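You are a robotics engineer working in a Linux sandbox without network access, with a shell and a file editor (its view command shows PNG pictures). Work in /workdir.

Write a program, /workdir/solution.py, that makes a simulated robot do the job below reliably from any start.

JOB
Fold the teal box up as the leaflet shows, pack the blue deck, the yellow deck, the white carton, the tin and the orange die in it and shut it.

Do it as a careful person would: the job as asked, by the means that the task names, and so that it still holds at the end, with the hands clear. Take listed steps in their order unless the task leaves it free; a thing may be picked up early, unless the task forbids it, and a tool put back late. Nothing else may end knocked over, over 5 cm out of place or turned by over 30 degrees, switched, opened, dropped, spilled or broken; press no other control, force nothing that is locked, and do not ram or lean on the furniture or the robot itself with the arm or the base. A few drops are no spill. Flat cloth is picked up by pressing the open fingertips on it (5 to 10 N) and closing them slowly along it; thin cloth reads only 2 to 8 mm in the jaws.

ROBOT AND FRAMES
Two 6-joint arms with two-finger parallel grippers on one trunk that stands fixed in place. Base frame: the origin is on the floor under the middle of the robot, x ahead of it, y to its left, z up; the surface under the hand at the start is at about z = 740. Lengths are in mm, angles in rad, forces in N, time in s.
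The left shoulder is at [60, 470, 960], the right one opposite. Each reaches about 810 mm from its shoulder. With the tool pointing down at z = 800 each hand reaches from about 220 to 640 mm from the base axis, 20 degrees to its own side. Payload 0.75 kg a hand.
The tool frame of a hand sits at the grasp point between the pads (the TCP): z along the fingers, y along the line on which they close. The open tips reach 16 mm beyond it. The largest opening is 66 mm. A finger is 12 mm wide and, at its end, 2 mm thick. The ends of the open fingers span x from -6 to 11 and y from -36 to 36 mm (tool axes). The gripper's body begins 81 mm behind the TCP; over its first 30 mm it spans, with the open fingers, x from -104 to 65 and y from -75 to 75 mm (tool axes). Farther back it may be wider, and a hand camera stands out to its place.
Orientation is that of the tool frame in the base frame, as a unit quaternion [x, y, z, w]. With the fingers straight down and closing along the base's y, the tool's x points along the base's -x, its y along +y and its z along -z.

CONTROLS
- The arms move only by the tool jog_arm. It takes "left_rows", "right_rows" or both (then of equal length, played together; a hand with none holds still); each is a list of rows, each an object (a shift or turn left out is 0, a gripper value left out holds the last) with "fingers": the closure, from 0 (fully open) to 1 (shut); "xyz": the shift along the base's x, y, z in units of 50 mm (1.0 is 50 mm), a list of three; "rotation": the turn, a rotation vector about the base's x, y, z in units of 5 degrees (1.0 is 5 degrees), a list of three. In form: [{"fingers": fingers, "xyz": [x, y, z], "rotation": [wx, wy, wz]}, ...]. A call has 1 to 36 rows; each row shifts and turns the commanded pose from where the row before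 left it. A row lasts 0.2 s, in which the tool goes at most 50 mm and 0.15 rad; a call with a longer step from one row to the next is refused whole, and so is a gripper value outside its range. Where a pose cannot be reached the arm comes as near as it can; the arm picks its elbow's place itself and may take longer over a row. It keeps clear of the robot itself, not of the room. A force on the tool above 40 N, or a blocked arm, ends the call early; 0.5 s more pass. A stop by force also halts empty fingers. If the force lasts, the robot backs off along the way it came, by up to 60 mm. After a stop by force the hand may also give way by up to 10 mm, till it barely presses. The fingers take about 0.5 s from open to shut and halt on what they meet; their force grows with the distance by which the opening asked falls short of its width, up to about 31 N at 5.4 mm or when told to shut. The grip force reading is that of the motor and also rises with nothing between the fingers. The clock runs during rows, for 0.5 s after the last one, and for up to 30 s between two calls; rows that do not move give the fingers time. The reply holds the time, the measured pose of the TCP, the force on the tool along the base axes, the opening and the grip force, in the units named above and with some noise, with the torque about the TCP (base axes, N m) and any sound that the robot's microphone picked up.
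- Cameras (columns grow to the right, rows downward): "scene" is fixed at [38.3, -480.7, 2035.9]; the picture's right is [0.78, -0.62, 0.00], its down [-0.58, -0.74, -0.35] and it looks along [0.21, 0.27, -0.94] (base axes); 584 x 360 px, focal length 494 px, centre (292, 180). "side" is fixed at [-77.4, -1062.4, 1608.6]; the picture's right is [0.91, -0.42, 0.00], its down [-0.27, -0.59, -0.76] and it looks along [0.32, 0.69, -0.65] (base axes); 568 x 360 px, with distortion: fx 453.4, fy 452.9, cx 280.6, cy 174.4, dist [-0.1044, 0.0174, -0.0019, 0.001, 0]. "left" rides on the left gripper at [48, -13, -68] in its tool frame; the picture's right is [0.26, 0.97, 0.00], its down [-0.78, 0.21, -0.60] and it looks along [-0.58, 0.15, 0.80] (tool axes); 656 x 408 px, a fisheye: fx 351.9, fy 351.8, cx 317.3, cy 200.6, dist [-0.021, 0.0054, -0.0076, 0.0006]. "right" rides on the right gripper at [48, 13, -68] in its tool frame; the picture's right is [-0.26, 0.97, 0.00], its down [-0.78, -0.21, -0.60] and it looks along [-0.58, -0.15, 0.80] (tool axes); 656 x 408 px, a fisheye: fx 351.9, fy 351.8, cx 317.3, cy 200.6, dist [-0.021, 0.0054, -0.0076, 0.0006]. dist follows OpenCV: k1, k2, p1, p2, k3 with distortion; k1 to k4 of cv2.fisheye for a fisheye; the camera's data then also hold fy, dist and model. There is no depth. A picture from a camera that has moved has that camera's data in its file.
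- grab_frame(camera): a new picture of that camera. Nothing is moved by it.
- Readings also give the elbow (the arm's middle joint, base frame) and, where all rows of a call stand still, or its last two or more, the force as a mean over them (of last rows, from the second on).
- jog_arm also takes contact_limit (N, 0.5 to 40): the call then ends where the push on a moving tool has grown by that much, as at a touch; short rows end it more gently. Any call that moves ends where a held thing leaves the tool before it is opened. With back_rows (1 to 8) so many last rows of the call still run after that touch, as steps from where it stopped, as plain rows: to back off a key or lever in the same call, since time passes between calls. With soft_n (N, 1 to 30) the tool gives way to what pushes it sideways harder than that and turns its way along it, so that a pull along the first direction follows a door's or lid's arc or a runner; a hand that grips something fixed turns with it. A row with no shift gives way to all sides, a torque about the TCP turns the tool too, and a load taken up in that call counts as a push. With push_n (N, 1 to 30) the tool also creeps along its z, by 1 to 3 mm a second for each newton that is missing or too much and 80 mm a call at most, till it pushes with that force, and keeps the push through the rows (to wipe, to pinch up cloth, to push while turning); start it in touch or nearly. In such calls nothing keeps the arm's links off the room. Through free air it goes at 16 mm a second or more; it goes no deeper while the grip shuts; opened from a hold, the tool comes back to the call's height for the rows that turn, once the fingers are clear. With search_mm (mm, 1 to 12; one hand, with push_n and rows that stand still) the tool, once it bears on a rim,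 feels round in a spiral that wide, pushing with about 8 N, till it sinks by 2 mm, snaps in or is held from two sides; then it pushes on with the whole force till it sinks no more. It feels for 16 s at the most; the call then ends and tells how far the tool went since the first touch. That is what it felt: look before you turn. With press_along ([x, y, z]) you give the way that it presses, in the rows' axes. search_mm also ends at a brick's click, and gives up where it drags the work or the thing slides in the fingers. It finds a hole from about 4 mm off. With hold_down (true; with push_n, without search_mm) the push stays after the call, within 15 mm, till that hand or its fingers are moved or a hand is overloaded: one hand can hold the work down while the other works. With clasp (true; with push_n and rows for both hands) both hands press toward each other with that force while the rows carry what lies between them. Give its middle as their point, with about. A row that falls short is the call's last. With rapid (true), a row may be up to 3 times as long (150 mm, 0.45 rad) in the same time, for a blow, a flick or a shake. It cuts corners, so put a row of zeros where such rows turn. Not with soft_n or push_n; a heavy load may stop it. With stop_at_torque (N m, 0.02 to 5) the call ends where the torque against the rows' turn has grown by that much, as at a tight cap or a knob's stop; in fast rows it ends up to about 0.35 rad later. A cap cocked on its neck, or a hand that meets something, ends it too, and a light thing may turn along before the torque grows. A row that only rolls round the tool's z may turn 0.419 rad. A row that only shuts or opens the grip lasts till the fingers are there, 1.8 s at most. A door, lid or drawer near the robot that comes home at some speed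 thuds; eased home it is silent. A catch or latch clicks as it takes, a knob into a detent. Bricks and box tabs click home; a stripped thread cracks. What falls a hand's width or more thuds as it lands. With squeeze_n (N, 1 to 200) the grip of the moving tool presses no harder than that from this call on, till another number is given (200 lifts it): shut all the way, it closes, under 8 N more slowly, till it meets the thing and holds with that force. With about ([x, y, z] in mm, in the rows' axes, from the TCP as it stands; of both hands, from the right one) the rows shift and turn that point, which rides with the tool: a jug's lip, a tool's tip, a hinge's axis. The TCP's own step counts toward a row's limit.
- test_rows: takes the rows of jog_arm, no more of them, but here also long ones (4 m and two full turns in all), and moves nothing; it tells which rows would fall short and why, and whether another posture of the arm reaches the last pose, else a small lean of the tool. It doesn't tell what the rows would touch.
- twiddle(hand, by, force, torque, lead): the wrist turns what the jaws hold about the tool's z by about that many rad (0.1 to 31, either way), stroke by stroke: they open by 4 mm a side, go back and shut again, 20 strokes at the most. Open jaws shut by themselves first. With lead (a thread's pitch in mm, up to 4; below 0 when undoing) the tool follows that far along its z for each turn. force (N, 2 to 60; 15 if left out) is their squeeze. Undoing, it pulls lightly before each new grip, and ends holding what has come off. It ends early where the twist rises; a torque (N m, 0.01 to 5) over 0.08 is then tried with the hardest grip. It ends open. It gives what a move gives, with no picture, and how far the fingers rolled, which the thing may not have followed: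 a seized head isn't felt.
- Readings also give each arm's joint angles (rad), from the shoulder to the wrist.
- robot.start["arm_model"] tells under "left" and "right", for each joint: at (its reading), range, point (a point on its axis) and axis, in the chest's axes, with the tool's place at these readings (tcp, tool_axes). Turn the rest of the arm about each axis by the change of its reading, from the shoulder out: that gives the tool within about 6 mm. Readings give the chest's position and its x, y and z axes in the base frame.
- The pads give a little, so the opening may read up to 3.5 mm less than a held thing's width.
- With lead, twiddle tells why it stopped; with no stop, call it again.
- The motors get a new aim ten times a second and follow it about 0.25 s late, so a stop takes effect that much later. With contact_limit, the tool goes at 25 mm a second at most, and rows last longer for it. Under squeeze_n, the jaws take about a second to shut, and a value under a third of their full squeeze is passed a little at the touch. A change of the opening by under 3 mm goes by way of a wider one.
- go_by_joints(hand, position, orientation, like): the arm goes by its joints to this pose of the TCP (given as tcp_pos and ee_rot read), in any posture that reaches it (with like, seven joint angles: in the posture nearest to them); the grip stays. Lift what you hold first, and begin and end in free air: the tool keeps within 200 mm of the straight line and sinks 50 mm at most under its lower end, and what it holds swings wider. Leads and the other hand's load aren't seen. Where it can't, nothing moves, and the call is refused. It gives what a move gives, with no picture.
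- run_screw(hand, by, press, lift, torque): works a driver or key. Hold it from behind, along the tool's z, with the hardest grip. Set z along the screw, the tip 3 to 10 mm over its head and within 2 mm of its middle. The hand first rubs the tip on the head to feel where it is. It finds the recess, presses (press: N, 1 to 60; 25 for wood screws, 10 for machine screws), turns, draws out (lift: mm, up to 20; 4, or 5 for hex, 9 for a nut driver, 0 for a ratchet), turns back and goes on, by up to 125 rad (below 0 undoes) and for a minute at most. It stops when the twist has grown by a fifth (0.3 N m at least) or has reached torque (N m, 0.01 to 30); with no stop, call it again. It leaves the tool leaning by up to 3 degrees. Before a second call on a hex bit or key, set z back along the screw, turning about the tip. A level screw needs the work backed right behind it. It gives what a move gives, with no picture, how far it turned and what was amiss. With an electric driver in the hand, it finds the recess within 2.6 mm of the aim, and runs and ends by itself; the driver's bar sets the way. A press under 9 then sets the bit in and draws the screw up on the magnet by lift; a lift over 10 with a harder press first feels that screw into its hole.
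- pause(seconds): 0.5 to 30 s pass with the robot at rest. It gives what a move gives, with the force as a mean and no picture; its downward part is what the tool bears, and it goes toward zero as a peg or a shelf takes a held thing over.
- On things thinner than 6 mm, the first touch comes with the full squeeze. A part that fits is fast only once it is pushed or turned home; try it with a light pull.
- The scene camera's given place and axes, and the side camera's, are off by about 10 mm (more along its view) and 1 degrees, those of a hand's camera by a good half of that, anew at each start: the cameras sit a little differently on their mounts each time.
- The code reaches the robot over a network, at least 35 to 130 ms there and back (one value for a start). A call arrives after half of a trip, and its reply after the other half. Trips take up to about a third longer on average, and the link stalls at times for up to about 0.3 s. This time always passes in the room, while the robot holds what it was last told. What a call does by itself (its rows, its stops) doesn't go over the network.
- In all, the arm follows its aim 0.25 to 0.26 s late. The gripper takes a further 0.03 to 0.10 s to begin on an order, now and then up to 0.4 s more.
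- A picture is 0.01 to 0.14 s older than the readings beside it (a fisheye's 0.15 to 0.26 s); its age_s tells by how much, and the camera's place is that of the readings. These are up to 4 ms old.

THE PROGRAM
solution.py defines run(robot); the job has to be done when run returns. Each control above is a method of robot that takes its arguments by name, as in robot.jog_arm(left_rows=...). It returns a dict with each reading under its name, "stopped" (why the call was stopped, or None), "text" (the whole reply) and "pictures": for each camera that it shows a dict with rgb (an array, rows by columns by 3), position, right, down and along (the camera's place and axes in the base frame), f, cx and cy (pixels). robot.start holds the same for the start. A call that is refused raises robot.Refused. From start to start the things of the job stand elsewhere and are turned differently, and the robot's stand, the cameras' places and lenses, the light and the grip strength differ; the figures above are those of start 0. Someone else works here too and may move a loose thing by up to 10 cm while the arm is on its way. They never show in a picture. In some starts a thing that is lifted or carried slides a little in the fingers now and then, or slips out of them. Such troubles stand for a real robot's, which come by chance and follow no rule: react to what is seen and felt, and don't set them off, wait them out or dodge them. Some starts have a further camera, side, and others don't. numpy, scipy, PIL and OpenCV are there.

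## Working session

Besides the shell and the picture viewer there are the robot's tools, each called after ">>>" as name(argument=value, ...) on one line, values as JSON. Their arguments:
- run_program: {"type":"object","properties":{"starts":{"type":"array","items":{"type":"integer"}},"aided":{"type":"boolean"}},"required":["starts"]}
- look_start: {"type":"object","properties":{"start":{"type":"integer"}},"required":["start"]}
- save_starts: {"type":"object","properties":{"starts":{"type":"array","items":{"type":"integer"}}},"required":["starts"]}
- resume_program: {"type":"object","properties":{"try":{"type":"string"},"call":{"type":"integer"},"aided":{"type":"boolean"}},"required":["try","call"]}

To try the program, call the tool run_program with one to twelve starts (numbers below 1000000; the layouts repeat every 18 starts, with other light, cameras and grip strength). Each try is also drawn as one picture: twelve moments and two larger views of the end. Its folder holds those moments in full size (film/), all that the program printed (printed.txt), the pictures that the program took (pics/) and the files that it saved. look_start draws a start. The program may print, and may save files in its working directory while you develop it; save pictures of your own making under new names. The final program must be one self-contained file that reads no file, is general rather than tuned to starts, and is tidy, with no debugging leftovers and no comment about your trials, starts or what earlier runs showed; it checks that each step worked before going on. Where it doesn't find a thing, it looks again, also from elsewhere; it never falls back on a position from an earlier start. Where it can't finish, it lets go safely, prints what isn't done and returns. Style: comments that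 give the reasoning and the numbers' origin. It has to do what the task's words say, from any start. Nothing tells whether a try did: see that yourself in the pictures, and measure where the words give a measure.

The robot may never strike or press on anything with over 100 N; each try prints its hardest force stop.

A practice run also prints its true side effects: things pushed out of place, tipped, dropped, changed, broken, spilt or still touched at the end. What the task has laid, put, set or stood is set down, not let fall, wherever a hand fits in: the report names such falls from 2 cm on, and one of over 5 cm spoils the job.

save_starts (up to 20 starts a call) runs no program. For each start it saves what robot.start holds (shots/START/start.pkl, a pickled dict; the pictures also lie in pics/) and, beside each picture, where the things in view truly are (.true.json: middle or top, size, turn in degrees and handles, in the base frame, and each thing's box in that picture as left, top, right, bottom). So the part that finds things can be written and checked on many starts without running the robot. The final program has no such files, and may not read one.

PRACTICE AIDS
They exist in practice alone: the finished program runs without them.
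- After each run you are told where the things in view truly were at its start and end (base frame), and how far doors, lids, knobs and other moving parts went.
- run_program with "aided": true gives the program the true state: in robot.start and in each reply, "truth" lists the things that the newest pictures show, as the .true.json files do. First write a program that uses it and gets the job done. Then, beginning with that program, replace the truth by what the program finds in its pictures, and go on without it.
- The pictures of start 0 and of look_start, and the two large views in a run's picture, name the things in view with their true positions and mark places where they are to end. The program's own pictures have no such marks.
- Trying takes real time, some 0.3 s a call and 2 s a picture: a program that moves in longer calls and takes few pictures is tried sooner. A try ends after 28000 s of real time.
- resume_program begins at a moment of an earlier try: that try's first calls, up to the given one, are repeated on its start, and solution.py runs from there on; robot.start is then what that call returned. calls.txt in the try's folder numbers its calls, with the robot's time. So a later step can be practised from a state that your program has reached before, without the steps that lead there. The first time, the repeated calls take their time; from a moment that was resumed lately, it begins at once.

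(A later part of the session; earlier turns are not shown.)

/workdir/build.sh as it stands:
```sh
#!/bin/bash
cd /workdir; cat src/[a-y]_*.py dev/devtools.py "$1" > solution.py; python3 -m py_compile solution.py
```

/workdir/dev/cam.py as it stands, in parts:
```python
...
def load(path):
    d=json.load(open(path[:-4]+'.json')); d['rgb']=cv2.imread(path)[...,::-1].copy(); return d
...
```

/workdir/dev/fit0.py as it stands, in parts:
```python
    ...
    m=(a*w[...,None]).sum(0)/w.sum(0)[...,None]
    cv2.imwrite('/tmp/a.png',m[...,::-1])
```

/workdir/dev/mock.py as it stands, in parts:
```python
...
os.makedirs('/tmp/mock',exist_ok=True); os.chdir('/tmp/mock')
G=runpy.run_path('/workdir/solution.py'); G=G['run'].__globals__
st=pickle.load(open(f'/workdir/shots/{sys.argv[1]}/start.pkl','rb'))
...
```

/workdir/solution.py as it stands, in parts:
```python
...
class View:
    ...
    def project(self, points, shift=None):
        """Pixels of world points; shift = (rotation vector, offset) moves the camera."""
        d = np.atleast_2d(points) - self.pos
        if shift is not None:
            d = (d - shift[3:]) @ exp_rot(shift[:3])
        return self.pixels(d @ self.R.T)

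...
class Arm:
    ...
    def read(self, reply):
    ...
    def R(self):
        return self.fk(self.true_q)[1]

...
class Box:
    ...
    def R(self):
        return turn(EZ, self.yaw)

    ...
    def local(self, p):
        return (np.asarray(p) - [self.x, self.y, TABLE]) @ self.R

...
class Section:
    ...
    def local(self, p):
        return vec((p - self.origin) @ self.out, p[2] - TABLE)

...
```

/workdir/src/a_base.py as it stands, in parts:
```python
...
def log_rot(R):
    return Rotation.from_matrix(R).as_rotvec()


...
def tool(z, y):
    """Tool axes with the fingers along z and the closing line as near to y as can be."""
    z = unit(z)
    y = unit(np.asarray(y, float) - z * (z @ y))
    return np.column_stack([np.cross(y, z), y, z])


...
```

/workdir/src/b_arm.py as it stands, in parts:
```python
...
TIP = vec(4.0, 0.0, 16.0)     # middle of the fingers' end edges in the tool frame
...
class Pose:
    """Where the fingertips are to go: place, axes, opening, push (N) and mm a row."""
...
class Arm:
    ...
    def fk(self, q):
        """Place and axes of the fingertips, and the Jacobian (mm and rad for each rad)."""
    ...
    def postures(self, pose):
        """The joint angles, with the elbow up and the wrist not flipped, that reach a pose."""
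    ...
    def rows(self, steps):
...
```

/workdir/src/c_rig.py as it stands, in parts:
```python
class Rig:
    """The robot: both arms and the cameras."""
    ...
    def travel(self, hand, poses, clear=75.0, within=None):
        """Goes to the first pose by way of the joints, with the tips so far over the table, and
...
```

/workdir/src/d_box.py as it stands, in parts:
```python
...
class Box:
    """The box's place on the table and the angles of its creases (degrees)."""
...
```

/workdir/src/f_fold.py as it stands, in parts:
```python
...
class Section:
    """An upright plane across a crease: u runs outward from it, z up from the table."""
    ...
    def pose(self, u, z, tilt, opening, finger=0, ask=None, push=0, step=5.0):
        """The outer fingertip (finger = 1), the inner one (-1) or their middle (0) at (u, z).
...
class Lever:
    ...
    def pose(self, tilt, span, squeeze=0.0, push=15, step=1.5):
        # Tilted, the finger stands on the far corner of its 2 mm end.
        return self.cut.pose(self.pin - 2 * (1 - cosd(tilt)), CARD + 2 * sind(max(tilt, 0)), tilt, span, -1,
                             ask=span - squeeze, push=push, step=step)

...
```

```bash
cd /workdir && sed -n '/^def take_panel/,/^def let_go/p' dev/f_fold_v1.py | head -60; ls runs/031_start0; sed -n 28,48p runs/031_start0/calls.txt | cut -c1-200
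```

```text
calls.txt
ck_slid.pkl
film
film.png
log.pkl
pics
printed.txt
solution.py
28 55.4 s jog_arm
29 55.4 s grab_frame
30 63.4 s jog_arm
31 64.9 s jog_arm
32 65.9 s jog_arm
33 66.8 s jog_arm
34 67.8 s jog_arm
35 68.8 s jog_arm
36 69.8 s jog_arm
37 71.3 s jog_arm
38 74.5 s jog_arm
39 78.4 s jog_arm
40 82.9 s jog_arm
41 87.1 s jog_arm
42 91.5 s jog_arm
43 95.7 s jog_arm
44 100.3 s jog_arm
45 102.5 s jog_arm
46 102.6 s grab_frame
47 105.2 s jog_arm
48 106.2 s jog_arm
```

```bash
cd /workdir && cat > dev/an3.py <<'E'
import sys,pickle,runpy,numpy as np
run=sys.argv[1]; G=runpy.run_path(f'/workdir/runs/{run}/solution.py')
n,truth,st=pickle.load(open(f'/workdir/runs/{run}/'+sys.argv[2],'rb')); rig=st['rig']; box=rig.box
log=pickle.load(open(f'/workdir/runs/{run}/log.pkl','rb')); a=rig.arms['right']
for n,name,k,r in log:
    if not int(sys.argv[3])<=n<=int(sys.argv[4]) or name!='jog_arm': continue
    a.read(r); y=a.R[:,1]; y=y*np.sign(y@box.R[:,0]); 
    P=[box.local(a.p+s*y*a.opening/2) for s in (-1,1)]
    print(n,'t%.1f'%r['time'],len(k['right_rows']),'-X: %.1f %.1f'%tuple(P[0][::2]),'+X: %.1f %.1f'%tuple(P[1][::2]),'tilt %.1f'%np.degrees(np.arcsin(y[2])),'op',a.opening,'g',a.grip,'F',np.round(a.force).astype(int),k.get('squeeze_n',''))
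E
python3 dev/an3.py 031_start2 ck_slid.pkl 31 86; echo; python3 dev/an3.py 031_start9 ck_slid.pkl 72 108
```

```text
31 t63.5 5 -X: -146.8 1.3 +X: -80.8 4.8 tilt 3.0 op 66.1 g 0.1 F [-1 -1  0] 
32 t64.5 2 -X: -144.3 7.0 +X: -78.3 12.0 tilt 4.3 op 66.1 g 0.1 F [ 1  1 -2] 
33 t65.8 4 -X: -145.2 -0.6 +X: -79.3 4.0 tilt 4.0 op 66.1 g 0.1 F [-6 -7 29] 4.5
34 t68.8 12 -X: -145.2 -0.3 +X: -89.4 2.5 tilt 2.9 op 55.9 g 1.4 F [ 0 -3 17] 
35 t82.2 16 -X: -145.0 -0.1 +X: -85.7 2.7 tilt 2.7 op 59.4 g 3.8 F [ 0 -2 17] 
36 t85.2 12 -X: -143.5 2.6 +X: -84.6 2.4 tilt -0.2 op 58.9 g 6.5 F [-10  -6  26] 8
37 t88.1 9 -X: -137.8 19.4 +X: -83.2 2.7 tilt -17.0 op 57.1 g 7.2 F [-9 -6 24] 7
38 t91.0 12 -X: -139.7 1.2 +X: -81.1 2.5 tilt 1.3 op 58.7 g 5.4 F [-9 -5 24] 5
39 t93.9 9 -X: -134.7 18.9 +X: -80.7 2.8 tilt -16.6 op 56.4 g 5.5 F [-9 -5 23] 7
40 t97.2 11 -X: -119.5 34.9 +X: -80.1 3.3 tilt -38.8 op 50.5 g 1.5 F [-8 -3 19] 2.5
41 t99.8 10 -X: -141.4 8.6 +X: -76.6 2.4 tilt -5.4 op 65.1 g 0.0 F [0 2 8] 
42 t102.0 8 -X: -140.7 75.5 +X: -75.2 69.5 tilt -5.2 op 65.8 g 0.1 F [ 0  0 -2] 
44 t104.9 11 -X: -136.1 5.5 +X: -73.5 8.5 tilt 2.8 op 62.7 g 0.1 F [0 0 0] 
45 t105.8 2 -X: -133.4 5.4 +X: -70.8 9.0 tilt 3.3 op 62.7 g 0.0 F [ 2  2 -2] 
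46 t106.8 2 -X: -137.0 4.8 +X: -74.4 8.2 tilt 3.1 op 62.7 g 0.1 F [ 1  1 -1] 
47 t107.8 2 -X: -133.5 5.7 +X: -70.9 8.9 tilt 2.9 op 62.7 g 0.1 F [-2 -2  1] 
48 t108.7 2 -X: -134.7 5.3 +X: -72.1 8.5 tilt 2.9 op 62.7 g 0.0 F [ 3  0 -1] 
49 t111.6 9 -X: -127.3 1.7 +X: -68.1 2.3 tilt 0.6 op 59.2 g 4.6 F [-5 -5 26] 5
50 t114.0 9 -X: -117.7 17.3 +X: -68.1 2.5 tilt -16.6 op 51.8 g 6.5 F [-7 -5 25] 7
51 t117.7 13 -X: -91.2 24.3 +X: -67.5 3.0 tilt -42.0 op 31.8 g 0.0 F [-7 -3 18] 2.5
52 t121.6 14 -X: -78.0 13.3 +X: -67.4 3.4 tilt -43.0 op 14.5 g 6.1 F [-10  -3  25] 8
54 t131.6 24 -X: -128.6 8.5 +X: -63.3 2.6 tilt -5.2 op 65.5 g 0.0 F [ 0  1 11] 
55 t133.7 8 -X: -129.3 72.6 +X: -63.6 67.0 tilt -4.9 op 65.9 g 0.0 F [-1  0 -2] 
57 t141.9 36 -X: 85.6 82.0 +X: 151.1 78.8 tilt -2.8 op 65.9 g 0.0 F [-5 -3 -1] 
58 t144.1 8 -X: 90.7 13.6 +X: 156.5 10.2 tilt -2.9 op 65.9 g 0.1 F [0 1 2] 
59 t145.0 2 -X: 88.7 12.5 +X: 154.4 7.8 tilt -4.1 op 65.9 g 0.1 F [-6 -2  2] 
60 t146.0 2 -X: 88.2 12.4 +X: 153.9 7.1 tilt -4.6 op 65.9 g 0.0 F [-5 -1  2] 
61 t146.9 2 -X: 90.1 11.5 +X: 155.8 6.6 tilt -4.2 op 65.9 g 0.2 F [-3 -2  1] 
62 t147.9 2 -X: 84.7 7.3 +X: 150.3 1.3 tilt -5.2 op 65.9 g 0.0 F [-1 -1  0] 
63 t148.9 2 -X: 89.3 10.5 +X: 155.0 5.2 tilt -4.6 op 65.9 g 0.1 F [ 1  0 -2] 
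64 t150.0 3 -X: 88.2 4.4 +X: 153.1 -0.7 tilt -4.5 op 65.1 g 0.0 F [-3 -3 19] 4.5
65 t153.0 12 -X: 98.8 2.8 +X: 153.6 -0.5 tilt -3.4 op 54.9 g 0.0 F [-7 -4 20] 
66 t156.8 16 -X: 98.5 2.3 +X: 153.4 -0.5 tilt -2.9 op 55.0 g 0.4 F [-5 -3 18] 
67 t160.9 16 -X: 96.6 2.0 +X: 153.5 -0.9 tilt -2.8 op 57.0 g 1.6 F [-7 -4 21] 
68 t174.7 18 -X: 92.4 1.9 +X: 153.3 -0.9 tilt -2.6 op 61.0 g 3.8 F [-9 -4 22] 
69 t177.7 12 -X: 92.4 2.2 +X: 152.8 2.8 tilt 0.5 op 60.4 g 6.5 F [ 6  3 12] 8
70 t180.6 9 -X: 90.3 2.9 +X: 146.7 19.2 tilt 16.1 op 58.7 g 6.7 F [ 6  2 14] 7
71 t183.6 12 -X: 88.6 2.3 +X: 148.9 1.4 tilt -0.8 op 60.3 g 6.7 F [ 5  0 16] 5
72 t186.5 9 -X: 87.8 2.7 +X: 143.4 19.1 tilt 16.5 op 57.9 g 7.1 F [ 6  1 15] 7
73 t190.1 11 -X: 87.6 3.7 +X: 122.1 31.4 tilt 38.8 op 44.3 g 0.0 F [2 1 8] 2.5
74 t193.5 14 -X: 86.2 2.5 +X: 151.8 8.6 tilt 5.3 op 65.8 g 0.0 F [-1 -2 14] 
75 t195.7 8 -X: 86.9 67.4 +X: 152.4 73.3 tilt 5.2 op 65.7 g 0.1 F [ 0  1 -2] 
77 t198.5 11 -X: 80.2 10.2 +X: 143.0 7.4 tilt -2.6 op 62.9 g 0.0 F [0 0 2] 
78 t199.4 2 -X: 78.4 7.1 +X: 141.2 3.7 tilt -3.1 op 62.9 g 0.1 F [-5 -3  1] 
79 t200.4 2 -X: 79.5 7.3 +X: 142.3 4.1 tilt -3.0 op 62.9 g 0.0 F [ 4  2 -2] 
80 t201.4 2 -X: 77.2 7.5 +X: 140.0 3.6 tilt -3.6 op 62.9 g 0.1 F [ 1  1 -1] 
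81 t202.3 2 -X: 79.8 7.3 +X: 142.6 4.2 tilt -2.9 op 62.9 g 0.1 F [ 4  2 -1] 
82 t205.2 9 -X: 71.7 2.3 +X: 132.6 1.0 tilt -1.2 op 60.9 g 5.5 F [ 2  1 15] 5
83 t207.6 9 -X: 71.7 2.8 +X: 124.6 17.9 tilt 15.9 op 55.1 g 5.3 F [ 5  2 13] 7
84 t210.8 13 -X: 73.2 4.0 +X: 100.0 28.9 tilt 42.8 op 36.6 g 2.0 F [ 0 -1 20] 2.5
85 t214.6 14 -X: 75.5 5.4 +X: 82.9 12.6 tilt 43.9 op 10.3 g 2.2 F [ 1 -1  2] 8
86 t216.8 8 -X: 53.7 50.3 +X: 101.6 95.6 tilt 43.4 op 65.9 g 0.0 F [ 2  1 -2] 

72 t153.6 2 -X: 105.1 12.7 +X: 169.5 7.8 tilt -4.4 op 64.5 g 0.2 F [-5 -3  0] 
73 t154.5 2 -X: 103.4 9.2 +X: 167.7 4.3 tilt -4.3 op 64.5 g 0.0 F [1 1 1] 
74 t155.5 2 -X: 104.7 12.7 +X: 169.0 7.5 tilt -4.7 op 64.5 g 0.0 F [-5 -3  1] 
75 t156.5 2 -X: 106.4 11.0 +X: 170.8 6.4 tilt -4.1 op 64.5 g 0.0 F [2 1 0] 
76 t157.4 2 -X: 103.0 10.2 +X: 167.3 4.8 tilt -4.8 op 64.5 g 0.0 F [4 1 0] 
77 t159.1 3 -X: 103.2 4.5 +X: 167.2 -1.1 tilt -5.0 op 64.2 g 0.2 F [-10  -7  24] 4.5
78 t162.3 13 -X: 113.4 2.8 +X: 166.9 -0.7 tilt -3.8 op 53.7 g 0.0 F [-4 -3 20] 
79 t166.1 16 -X: 112.5 2.0 +X: 166.9 -1.0 tilt -3.1 op 54.4 g 0.2 F [-5 -2 19] 
80 t170.3 16 -X: 111.4 1.8 +X: 166.9 -0.9 tilt -2.8 op 55.6 g 2.9 F [-6 -3 21] 
81 t174.7 18 -X: 110.1 1.7 +X: 167.5 -0.9 tilt -2.6 op 57.5 g 3.0 F [-3 -2 22] 
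82 t179.4 18 -X: 106.4 1.8 +X: 165.8 -1.0 tilt -2.7 op 59.5 g 11.6 F [-8 -6 24] 
83 t182.4 12 -X: 106.6 1.7 +X: 165.7 2.5 tilt 0.8 op 59.1 g 5.7 F [ 7  3 15] 8
84 t185.1 8 -X: 104.6 2.5 +X: 153.8 16.2 tilt 15.5 op 51.1 g 0.2 F [ 3  3 17] 7
85 t188.6 12 -X: 101.8 2.0 +X: 160.7 1.5 tilt -0.5 op 58.9 g 6.3 F [ 4  0 16] 5
86 t191.5 9 -X: 100.8 2.6 +X: 156.0 18.5 tilt 16.0 op 57.4 g 6.1 F [ 8  4 15] 7
87 t194.3 11 -X: 101.7 3.3 +X: 136.4 31.0 tilt 38.6 op 44.4 g 0.1 F [-5 -2 17] 2.5
88 t197.7 14 -X: 101.9 2.1 +X: 166.4 8.3 tilt 5.5 op 64.8 g 0.0 F [ 2  0 16] 
89 t199.8 8 -X: 99.6 64.7 +X: 164.6 70.3 tilt 4.9 op 65.2 g 0.0 F [-1 -1 -3] 
91 t202.7 11 -X: 101.3 8.6 +X: 166.4 5.3 tilt -2.9 op 65.2 g 0.2 F [0 1 0] 
92 t203.7 2 -X: 103.5 8.7 +X: 168.6 5.1 tilt -3.2 op 65.2 g 0.0 F [-5 -3  1] 
93 t206.1 9 -X: 96.7 1.8 +X: 160.0 0.4 tilt -1.3 op 63.3 g 7.2 F [ 1 -1 16] 5
94 t208.9 9 -X: 96.6 2.6 +X: 153.7 19.1 tilt 16.2 op 59.4 g 7.2 F [ 6  3 16] 7
95 t212.5 11 -X: 101.7 4.0 +X: 136.6 33.2 tilt 39.9 op 45.5 g 0.1 F [0 0 4] 2.5
96 t214.7 8 -X: 90.8 60.1 +X: 141.8 101.1 tilt 38.7 op 65.4 g 0.2 F [-1 -1 -2] 
98 t219.1 19 -X: 76.2 10.3 +X: 137.7 5.1 tilt -4.8 op 61.7 g 0.3 F [1 1 3] 
99 t220.6 2 -X: 82.2 7.0 +X: 145.9 3.3 tilt -3.3 op 63.8 g 0.1 F [-4 -3  2] 
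100 t221.6 2 -X: 82.3 7.0 +X: 146.1 3.3 tilt -3.3 op 63.9 g 0.2 F [3 4 0] 
101 t222.5 2 -X: 83.2 8.3 +X: 147.2 4.8 tilt -3.1 op 64.1 g 0.1 F [2 3 0] 
102 t225.5 9 -X: 82.0 2.6 +X: 138.9 2.2 tilt -0.4 op 56.9 g 2.0 F [ 1  1 13] 5
103 t228.4 9 -X: 78.5 2.5 +X: 126.5 15.5 tilt 15.2 op 49.8 g 0.1 F [ 6  3 12] 7
104 t232.1 13 -X: 77.9 3.6 +X: 103.7 26.6 tilt 41.7 op 34.6 g 0.1 F [ 4  0 18] 2.5
105 t236.0 14 -X: 79.0 3.6 +X: 87.9 11.8 tilt 42.8 op 12.1 g 0.1 F [ 5  1 21] 8
107 t246.3 25 -X: 74.2 2.1 +X: 139.3 7.8 tilt 5.0 op 65.3 g 0.1 F [ 0  1 15] 
108 t248.4 8 -X: 74.2 67.5 +X: 139.6 72.5 tilt 4.4 op 65.6 g 0.1 F [ 1  1 -2] 
```

```bash
cd /workdir && sed -n '/^def take_panel/,/^def let_go/p' runs/020_start2/solution.py | head -40; for r in runs/020*; do grep -v '!!' $r/printed.txt | cut -c1-170 | head -12; done
```

```text
def take_panel(rig, hand, cut, width, rest):
    """Shuts the fingers on a panel that stands a little off the table. Returns the angle at
    which it is then held, and how far the tips are from the crease."""
    arm = rig.arms[hand]
    angle = min(max(rest + 33, 55), 90)
    edge = vec(cosd(rest), sind(rest)) * width
    along, across = vec(cosd(angle), sind(angle)), vec(sind(angle), -cosd(angle))
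    depth = min(22.0, (edge[1] - 3) / sind(angle))
    tip = edge - depth * along
    way = ((edge + (8, 40), 30), (edge + (10, -edge[1] / 3), 10), (tip + (7, 0), 5))
    rig.go(hand, [cut.pose(*at, angle - 90, 40, 1, step=s) for at, s in way], within=2)
    poses = []
    for a in np.linspace(rest, angle, 5):
        tip = width * vec(cosd(a), sind(a)) - depth * along + CARD / 2 * across + vec(0, 3)
        poses.append(cut.pose(*tip, angle - 90, depth * np.tan(np.radians(angle - a)) + CARD, 1, step=3))
    poses.append(cut.holding(angle, width - depth, lift=2))
    rig.move(hand, poses, rest=2)
    return angle, width - depth


import pickle, os
np.set_printoptions(suppress=True, linewidth=200, precision=1)
TN={'front wall':'front','wall top':'top','inner wall':'inner','back wall':'back','lid':'lid','lid flap':'flap','left side':'side1','right side':'side-1','left front ear':'front ear1','right front ear':'front ear-1','left back ear':'back ear1','right back ear':'back ear-1','left lid wing':'wing1','right lid wing':'wing-1'}
class Spy:
    """counts calls, keeps the truth"""
    def __init__(s,robot,n=0):
        s._r=robot; s.n=n; s.start=robot.start; s.truth={}; s.Refused=robot.Refused; s.log=[]; s.fresh=set(); s.take(robot.start)
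    def take(s,r):
        if 'truth' in r and r.get('pictures'):
            s.fresh=set()
            for t in r['truth']: s.truth[t['name']]=t; s.fresh.add(t['name'])
    def __getattr__(s,name):
        def f(**k):
            s.n+=1; r=getattr(s._r,name)(**k); s.take(r); s.last=r
            extra=[l for l in r['text'].split('\n') if not l.startswith(('left_','right_','chest','time','taken','left joints','right joints','truth'))]
            if extra or r['stopped']: print('  !!',s.n,r['stopped'],extra)
            s.log.append((s.n,name,k,{a:b for a,b in r.items() if a!='pictures'}))
            return r
        return f
def angles(spy):
   touch [-0.2 -0.2  0.2] 0.2
21 met 38.9 r p -105.0,-0.9,2.5 z 8,-1,-100 y -100,1,-8 op 61.0 g 0.2 F -2,-2,2
22 squeezed r p -106.5,-0.4,1.8 z 2,-1,-100 y -100,1,-2 op 56.5 g 12.1 F -6,-5,18
23 angle 11 span 56.3 r p -106.1,-0.5,6.9 z -15,0,-99 y -99,0,15 op 55.6 g 10.5 F -4,-3,11
24 angle 45 span 53.4 r p -100.4,-0.4,18.5 z -58,0,-81 y -81,-1,58 op 51.4 g 0.0 F -7,-4,14
26 prised False r p -101.8,0.2,72.0 z -58,1,-82 y -82,-2,58 op 65.6 g 0.0 F 0,0,-2 | 423,-182,741 177.0 0 {side-1=13}
   touch [-0.1 -0.1 -0. ] 0.2
30 met 38.0 r p -104.3,-1.2,2.8 z 8,-1,-100 y -100,1,-8 op 60.7 g 0.4 F -1,-1,1
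31 squeezed r p -106.0,-1.3,1.4 z 2,-1,-100 y -100,0,-2 op 55.2 g 7.4 F -4,-4,18
32 angle 25 span 54.5 r p -105.8,-0.5,6.9 z -16,0,-99 y -99,0,16 op 53.2 g 7.7 F -4,-5,15
33 angle 59 span 50.3 r p -98.7,0.2,18.0 z -58,0,-82 y -82,-1,58 op 47.2 g 1.4 F -5,-5,11
35 prised False r p -107.6,-0.2,70.8 z -57,0,-82 y -82,-3,57 op 65.6 g 0.1 F 0,1,-2 | 435,-183,741 176.0 0 {side-1=28}
```

```bash
cd /workdir && python3 - <<'E'
import json,numpy as np
for s in range(18):
    th={}
    for c in ['scene','side','left','right']:
        try:
            for t in json.load(open(f'shots/{s}/pics/000_{c}.true.json'))['things']: th[t['name']]=t
        except FileNotFoundError: pass
    if s==0: print(list(th)); print(th.get('box leaflet')); print(th['teal box']); print(th['teal box lid'])
    l=th.get('box leaflet'); b=th['teal box']; r=th['red parts board']
    print(s,np.round(b['centre'][:2]),round((b['yaw'])%360-180),'board',np.round(r['centre'][:2]),r['yaw'],'leaf',l and (l['centre'],l['yaw'],l.get('tilt'),l['size']))
E
python3 - <<'E'
import cv2,numpy as np,pickle,runpy
G=runpy.run_path('/workdir/solution.py')
ims=[]
for s in range(18):
    st=pickle.load(open(f'/workdir/shots/{s}/start.pkl','rb')); v=G['View']('scene',st['pictures']['scene'])
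    X,Y=np.meshgrid(np.arange(850,50,-4.),np.arange(450,-750,-4.),indexing='ij')
    uv=v.project(np.column_stack([X.ravel(),Y.ravel(),np.full(X.size,740.)])).reshape(*X.shape,2).astype(np.float32)
    im=cv2.remap(v.rgb[...,::-1].copy(),uv[...,0],uv[...,1],cv2.INTER_LINEAR); im=(255*(im/255.)**.7).astype(np.uint8)
    for x in (155,300,550): cv2.line(im,(0,int((850-x)/4)),(300,int((850-x)/4)),(0,255,255),1)
    for y in (0,-500): cv2.line(im,(int((450-y)/4),0),(int((450-y)/4),200),(0,255,255),1)
    cv2.putText(im,str(s),(4,16),0,.6,(0,0,255),2); ims.append(im)
ims+= [ims[0]*0]*2
cv2.imwrite('/tmp/a.png',np.vstack([np.hstack(ims[i:i+5]) for i in range(0,20,5)]))
E
```

```text
['teal box', 'blue deck', 'teal box inside', 'yellow deck', 'white carton', 'tin', 'orange die', 'teal box front wall', 'teal box wall top', 'teal box inner wall', 'teal box right front ear', 'red parts board', 'teal box right side', 'teal box left front ear', 'teal box left side', 'teal box back wall']
None
{'name': 'teal box', 'centre': [360.0, -231.0, 741.0], 'size': [193.0, 163.0, 3.0], 'yaw': -180.0, 'tilt': 0, 'foot_top_z': [740.0, 743.0], 'box': [148, -36, 352, 162]}Traceback (most recent call last):
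  File "<stdin>", line 8, in <module>
KeyError: 'teal box lid'
```

View /tmp/a.png

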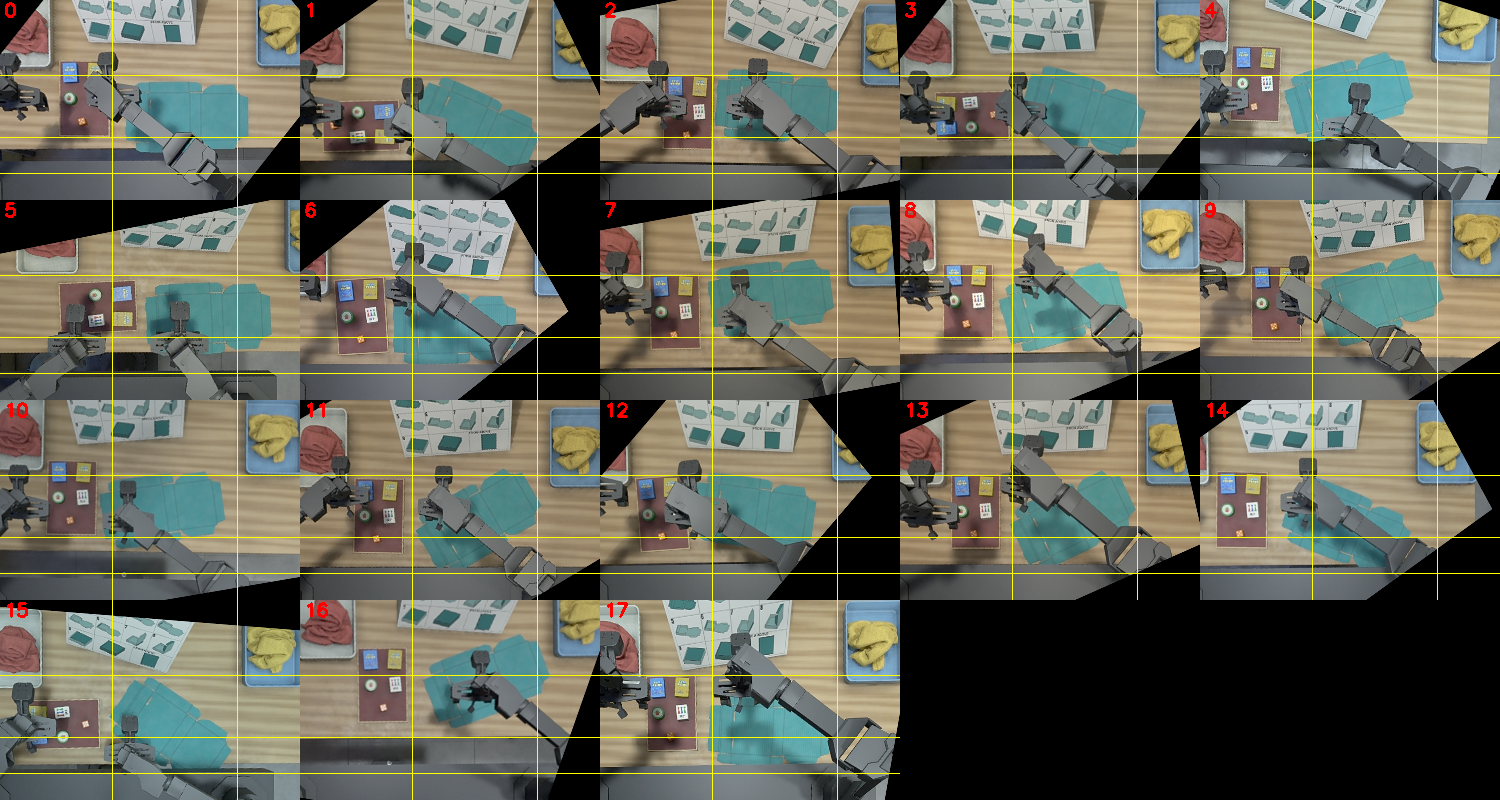

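```bash
cd /workdir && cat > exp/e15.py <<'E'

def run(robot):
    import re
    rig=Rig(robot); a=rig.arms['right']
    rig.travel('right',[Pose((380,-220,850),tool((0,0,-1),(-1,0,0)))])
    for y,tilt,lean,op,z in ((-200,0,0,66,735),(-200,-5,0,66,725),(-200,-35,0,40,742),(-200,-45,0,40,742),(-200,-55,0,40,742),(-200,-35,25,40,742),(-100,-35,0,40,742),(-350,-35,0,40,742),(-350,0,0,66,735),(-200,0,-35,0,750)):
        cut=Section(Box(380,y,0),0,0,(-1,0),(0,-1 if lean>=0 else 1),lean)
        P=cut.pose(0,z-740,tilt,op)
        q=a.postures(P); p0,R0,_=a.fk(a.order); rows=[]
        for s in np.linspace(0,1,6)[1:]:
            p,R,_=a.fk(a.order+s*(q-a.order))
            rows.append({'xyz':((p-R@TIP-p0+R0@TIP)/50).tolist(),'rotation':(np.degrees(log_rot(R@R0.T))/5).tolist(),'fingers':1-op/66}); p0,R0=p,R
        rows+=[{'xyz':[-.12,0,0]}]*30
        t=robot.test_rows(right_rows=rows)['text']
        m=re.search(r'row (\d+)',t)
        print(y,tilt,lean,op,'limit x',m and 380-6*(int(m.group(1))-6),t[:230] if tilt in(0,-55) and y==-200 else t[t.find('('):][:80])
E
./build.sh exp/e15.py
```

```text
(no output)
```

>>> run_program(starts=[2], aided=true)

```text
start 2: the program crashed; ended at 5 s after 6 calls; force stops 0; side effects: none; picture: runs/039_start2/film.png
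truly, at the start (base frame, mm): teal box middle [419.0, -180.0, 741.0], turned 177.0 degrees; blue deck middle [484.0, 151.0, 758.0], turned -87.0 degrees; teal box inside top [418.0, -182.0, 743.0], turned 177.0 degrees; yellow deck middle [483.0, 55.0, 758.0], turned -94.0 degrees; white carton middle [383.0, 56.0, 762.0], turned -85.0 degrees; tin middle [384.0, 152.0, 761.0], turned -90.0 degrees; orange die middle [293.0, 104.0, 761.0], turned -76.0 degrees; red parts board middle [388.0, 104.0, 744.0], turned -90.0 degrees; teal box right side middle [301.0, -174.0, 741.0], turned to 0.0 degrees (shut 90.0, open 0.0); teal box inner wall middle [427.0, -28.0, 741.0], turned to 0.0 degrees (shut 90.0, open 0.0); teal box right front ear middle [306.0, -69.0, 741.0], turned to -0.0 degrees (shut 90.0, open 0.0); teal box wall top middle [425.0, -52.0, 741.0], turned to -0.0 degrees (shut 90.0, open 0.0); teal box front wall middle [424.0, -77.0, 741.0], turned to -0.0 degrees (shut 90.0, open 0.0); teal box right back ear middle [295.0, -276.0, 741.0], turned to 0.0 degrees (shut 90.0, open 0.0); teal box back wall middle [413.0, -283.0, 741.0], turned to -0.0 degrees (shut 90.0, open 0.0); teal box left side middle [537.0, -187.0, 741.0], turned to 0.0 degrees (shut 90.0, open 0.0)
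truly, at the end (base frame, mm): teal box middle [419.0, -180.0, 741.0], turned 177.0 degrees; blue deck middle [484.0, 151.0, 758.0], turned -87.0 degrees; teal box inside top [418.0, -182.0, 743.0], turned 177.0 degrees; yellow deck middle [483.0, 55.0, 758.0], turned -94.0 degrees; white carton middle [383.0, 56.0, 762.0], turned -85.0 degrees; tin middle [384.0, 152.0, 761.0], turned -90.0 degrees; orange die middle [293.0, 104.0, 761.0], turned -76.0 degrees; teal box back wall middle [413.0, -283.0, 741.0], turned to -0.0 degrees (shut 90.0, open 0.0); teal box right side middle [301.0, -174.0, 741.0], turned to 0.0 degrees (shut 90.0, open 0.0); teal box right back ear middle [295.0, -276.0, 741.0], turned to 0.0 degrees (shut 90.0, open 0.0); teal box front wall middle [424.0, -77.0, 741.0], turned to -0.0 degrees (shut 90.0, open 0.0); teal box left side middle [537.0, -187.0, 741.0], turned to 0.0 degrees (shut 90.0, open 0.0); teal box right front ear middle [306.0, -69.0, 741.0], turned to -0.0 degrees (shut 90.0, open 0.0); teal box left back ear middle [531.0, -289.0, 741.0], turned to 0.0 degrees (shut 90.0, open 0.0); teal box lid middle [408.0, -381.0, 741.0], turned to 0.0 degrees (shut 90.0, open 0.0); teal box wall top middle [425.0, -52.0, 741.0], turned to -0.0 degrees (shut 90.0, open 0.0)
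truly, parts that move: teal box right side turns from 90 (shut) to 0 (open) degrees: 0 at the start, 0 to 0 on the way, 0 at the end; teal box inner wall turns from 90 (shut) to 0 (open) degrees: 0 at the start, 0 to 0 on the way, 0 at the end; teal box right front ear turns from 90 (shut) to 0 (open) degrees: -0 at the start, -0 to -0 on the way, -0 at the end; teal box wall top turns from 90 (shut) to 0 (open) degrees: -0 at the start, -0 to -0 on the way, -0 at the end; teal box front wall turns from 90 (shut) to 0 (open) degrees: -0 at the start, -0 to -0 on the way, -0 at the end; teal box right back ear turns from 90 (shut) to 0 (open) degrees: 0 at the start, 0 to 0 on the way, 0 at the end; teal box back wall turns from 90 (shut) to 0 (open) degrees: -0 at the start, -0 to -0 on the way, -0 at the end; teal box left side turns from 90 (shut) to 0 (open) degrees: 0 at the start, 0 to 0 on the way, 0 at the end
-200 0 0 66 limit x 254 right hand would fall short: row 27, 28, 29, 30, 31, 32, 33, 34, 35 (row 27: the arm would meet the robot's body; short by 7.0 mm and 0.0 rad; no clear posture reaches the last pose from here)
-200 -5 0 66 limit x 266 (row 25: the arm would meet the robot's body; short by 4.0 mm and 0.0 rad; no cl
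-200 -35 0 40 limit x 302 (row 19: the arm would meet the robot's body; short by 9.0 mm and 0.0 rad; no cl
-200 -45 0 40 limit x 332 (row 14: the arm would meet the robot's body; short by 4.0 mm and 0.0 rad; no cl
-200 -55 0 40 limit x 362 right hand would fall short: row 9, 10, 11, 12, 13, 14, 15, 16, 17, 18, 19, 20, 21, 22, 23, 24, 25, 26, 27, 28, 29, 30, 31, 32, 33, 34, 35 (row 9: the arm would meet the robot's body; short by 5.0 mm and 0.0 rad; no clear posture 
Traceback (most recent call last):
  File "solution.py", line 971, in run
    p,R,_=a.fk(a.order+s*(q-a.order))
                          ~^~~~~~~~
TypeError: unsupported operand type(s) for -: 'NoneType' and 'float'
```

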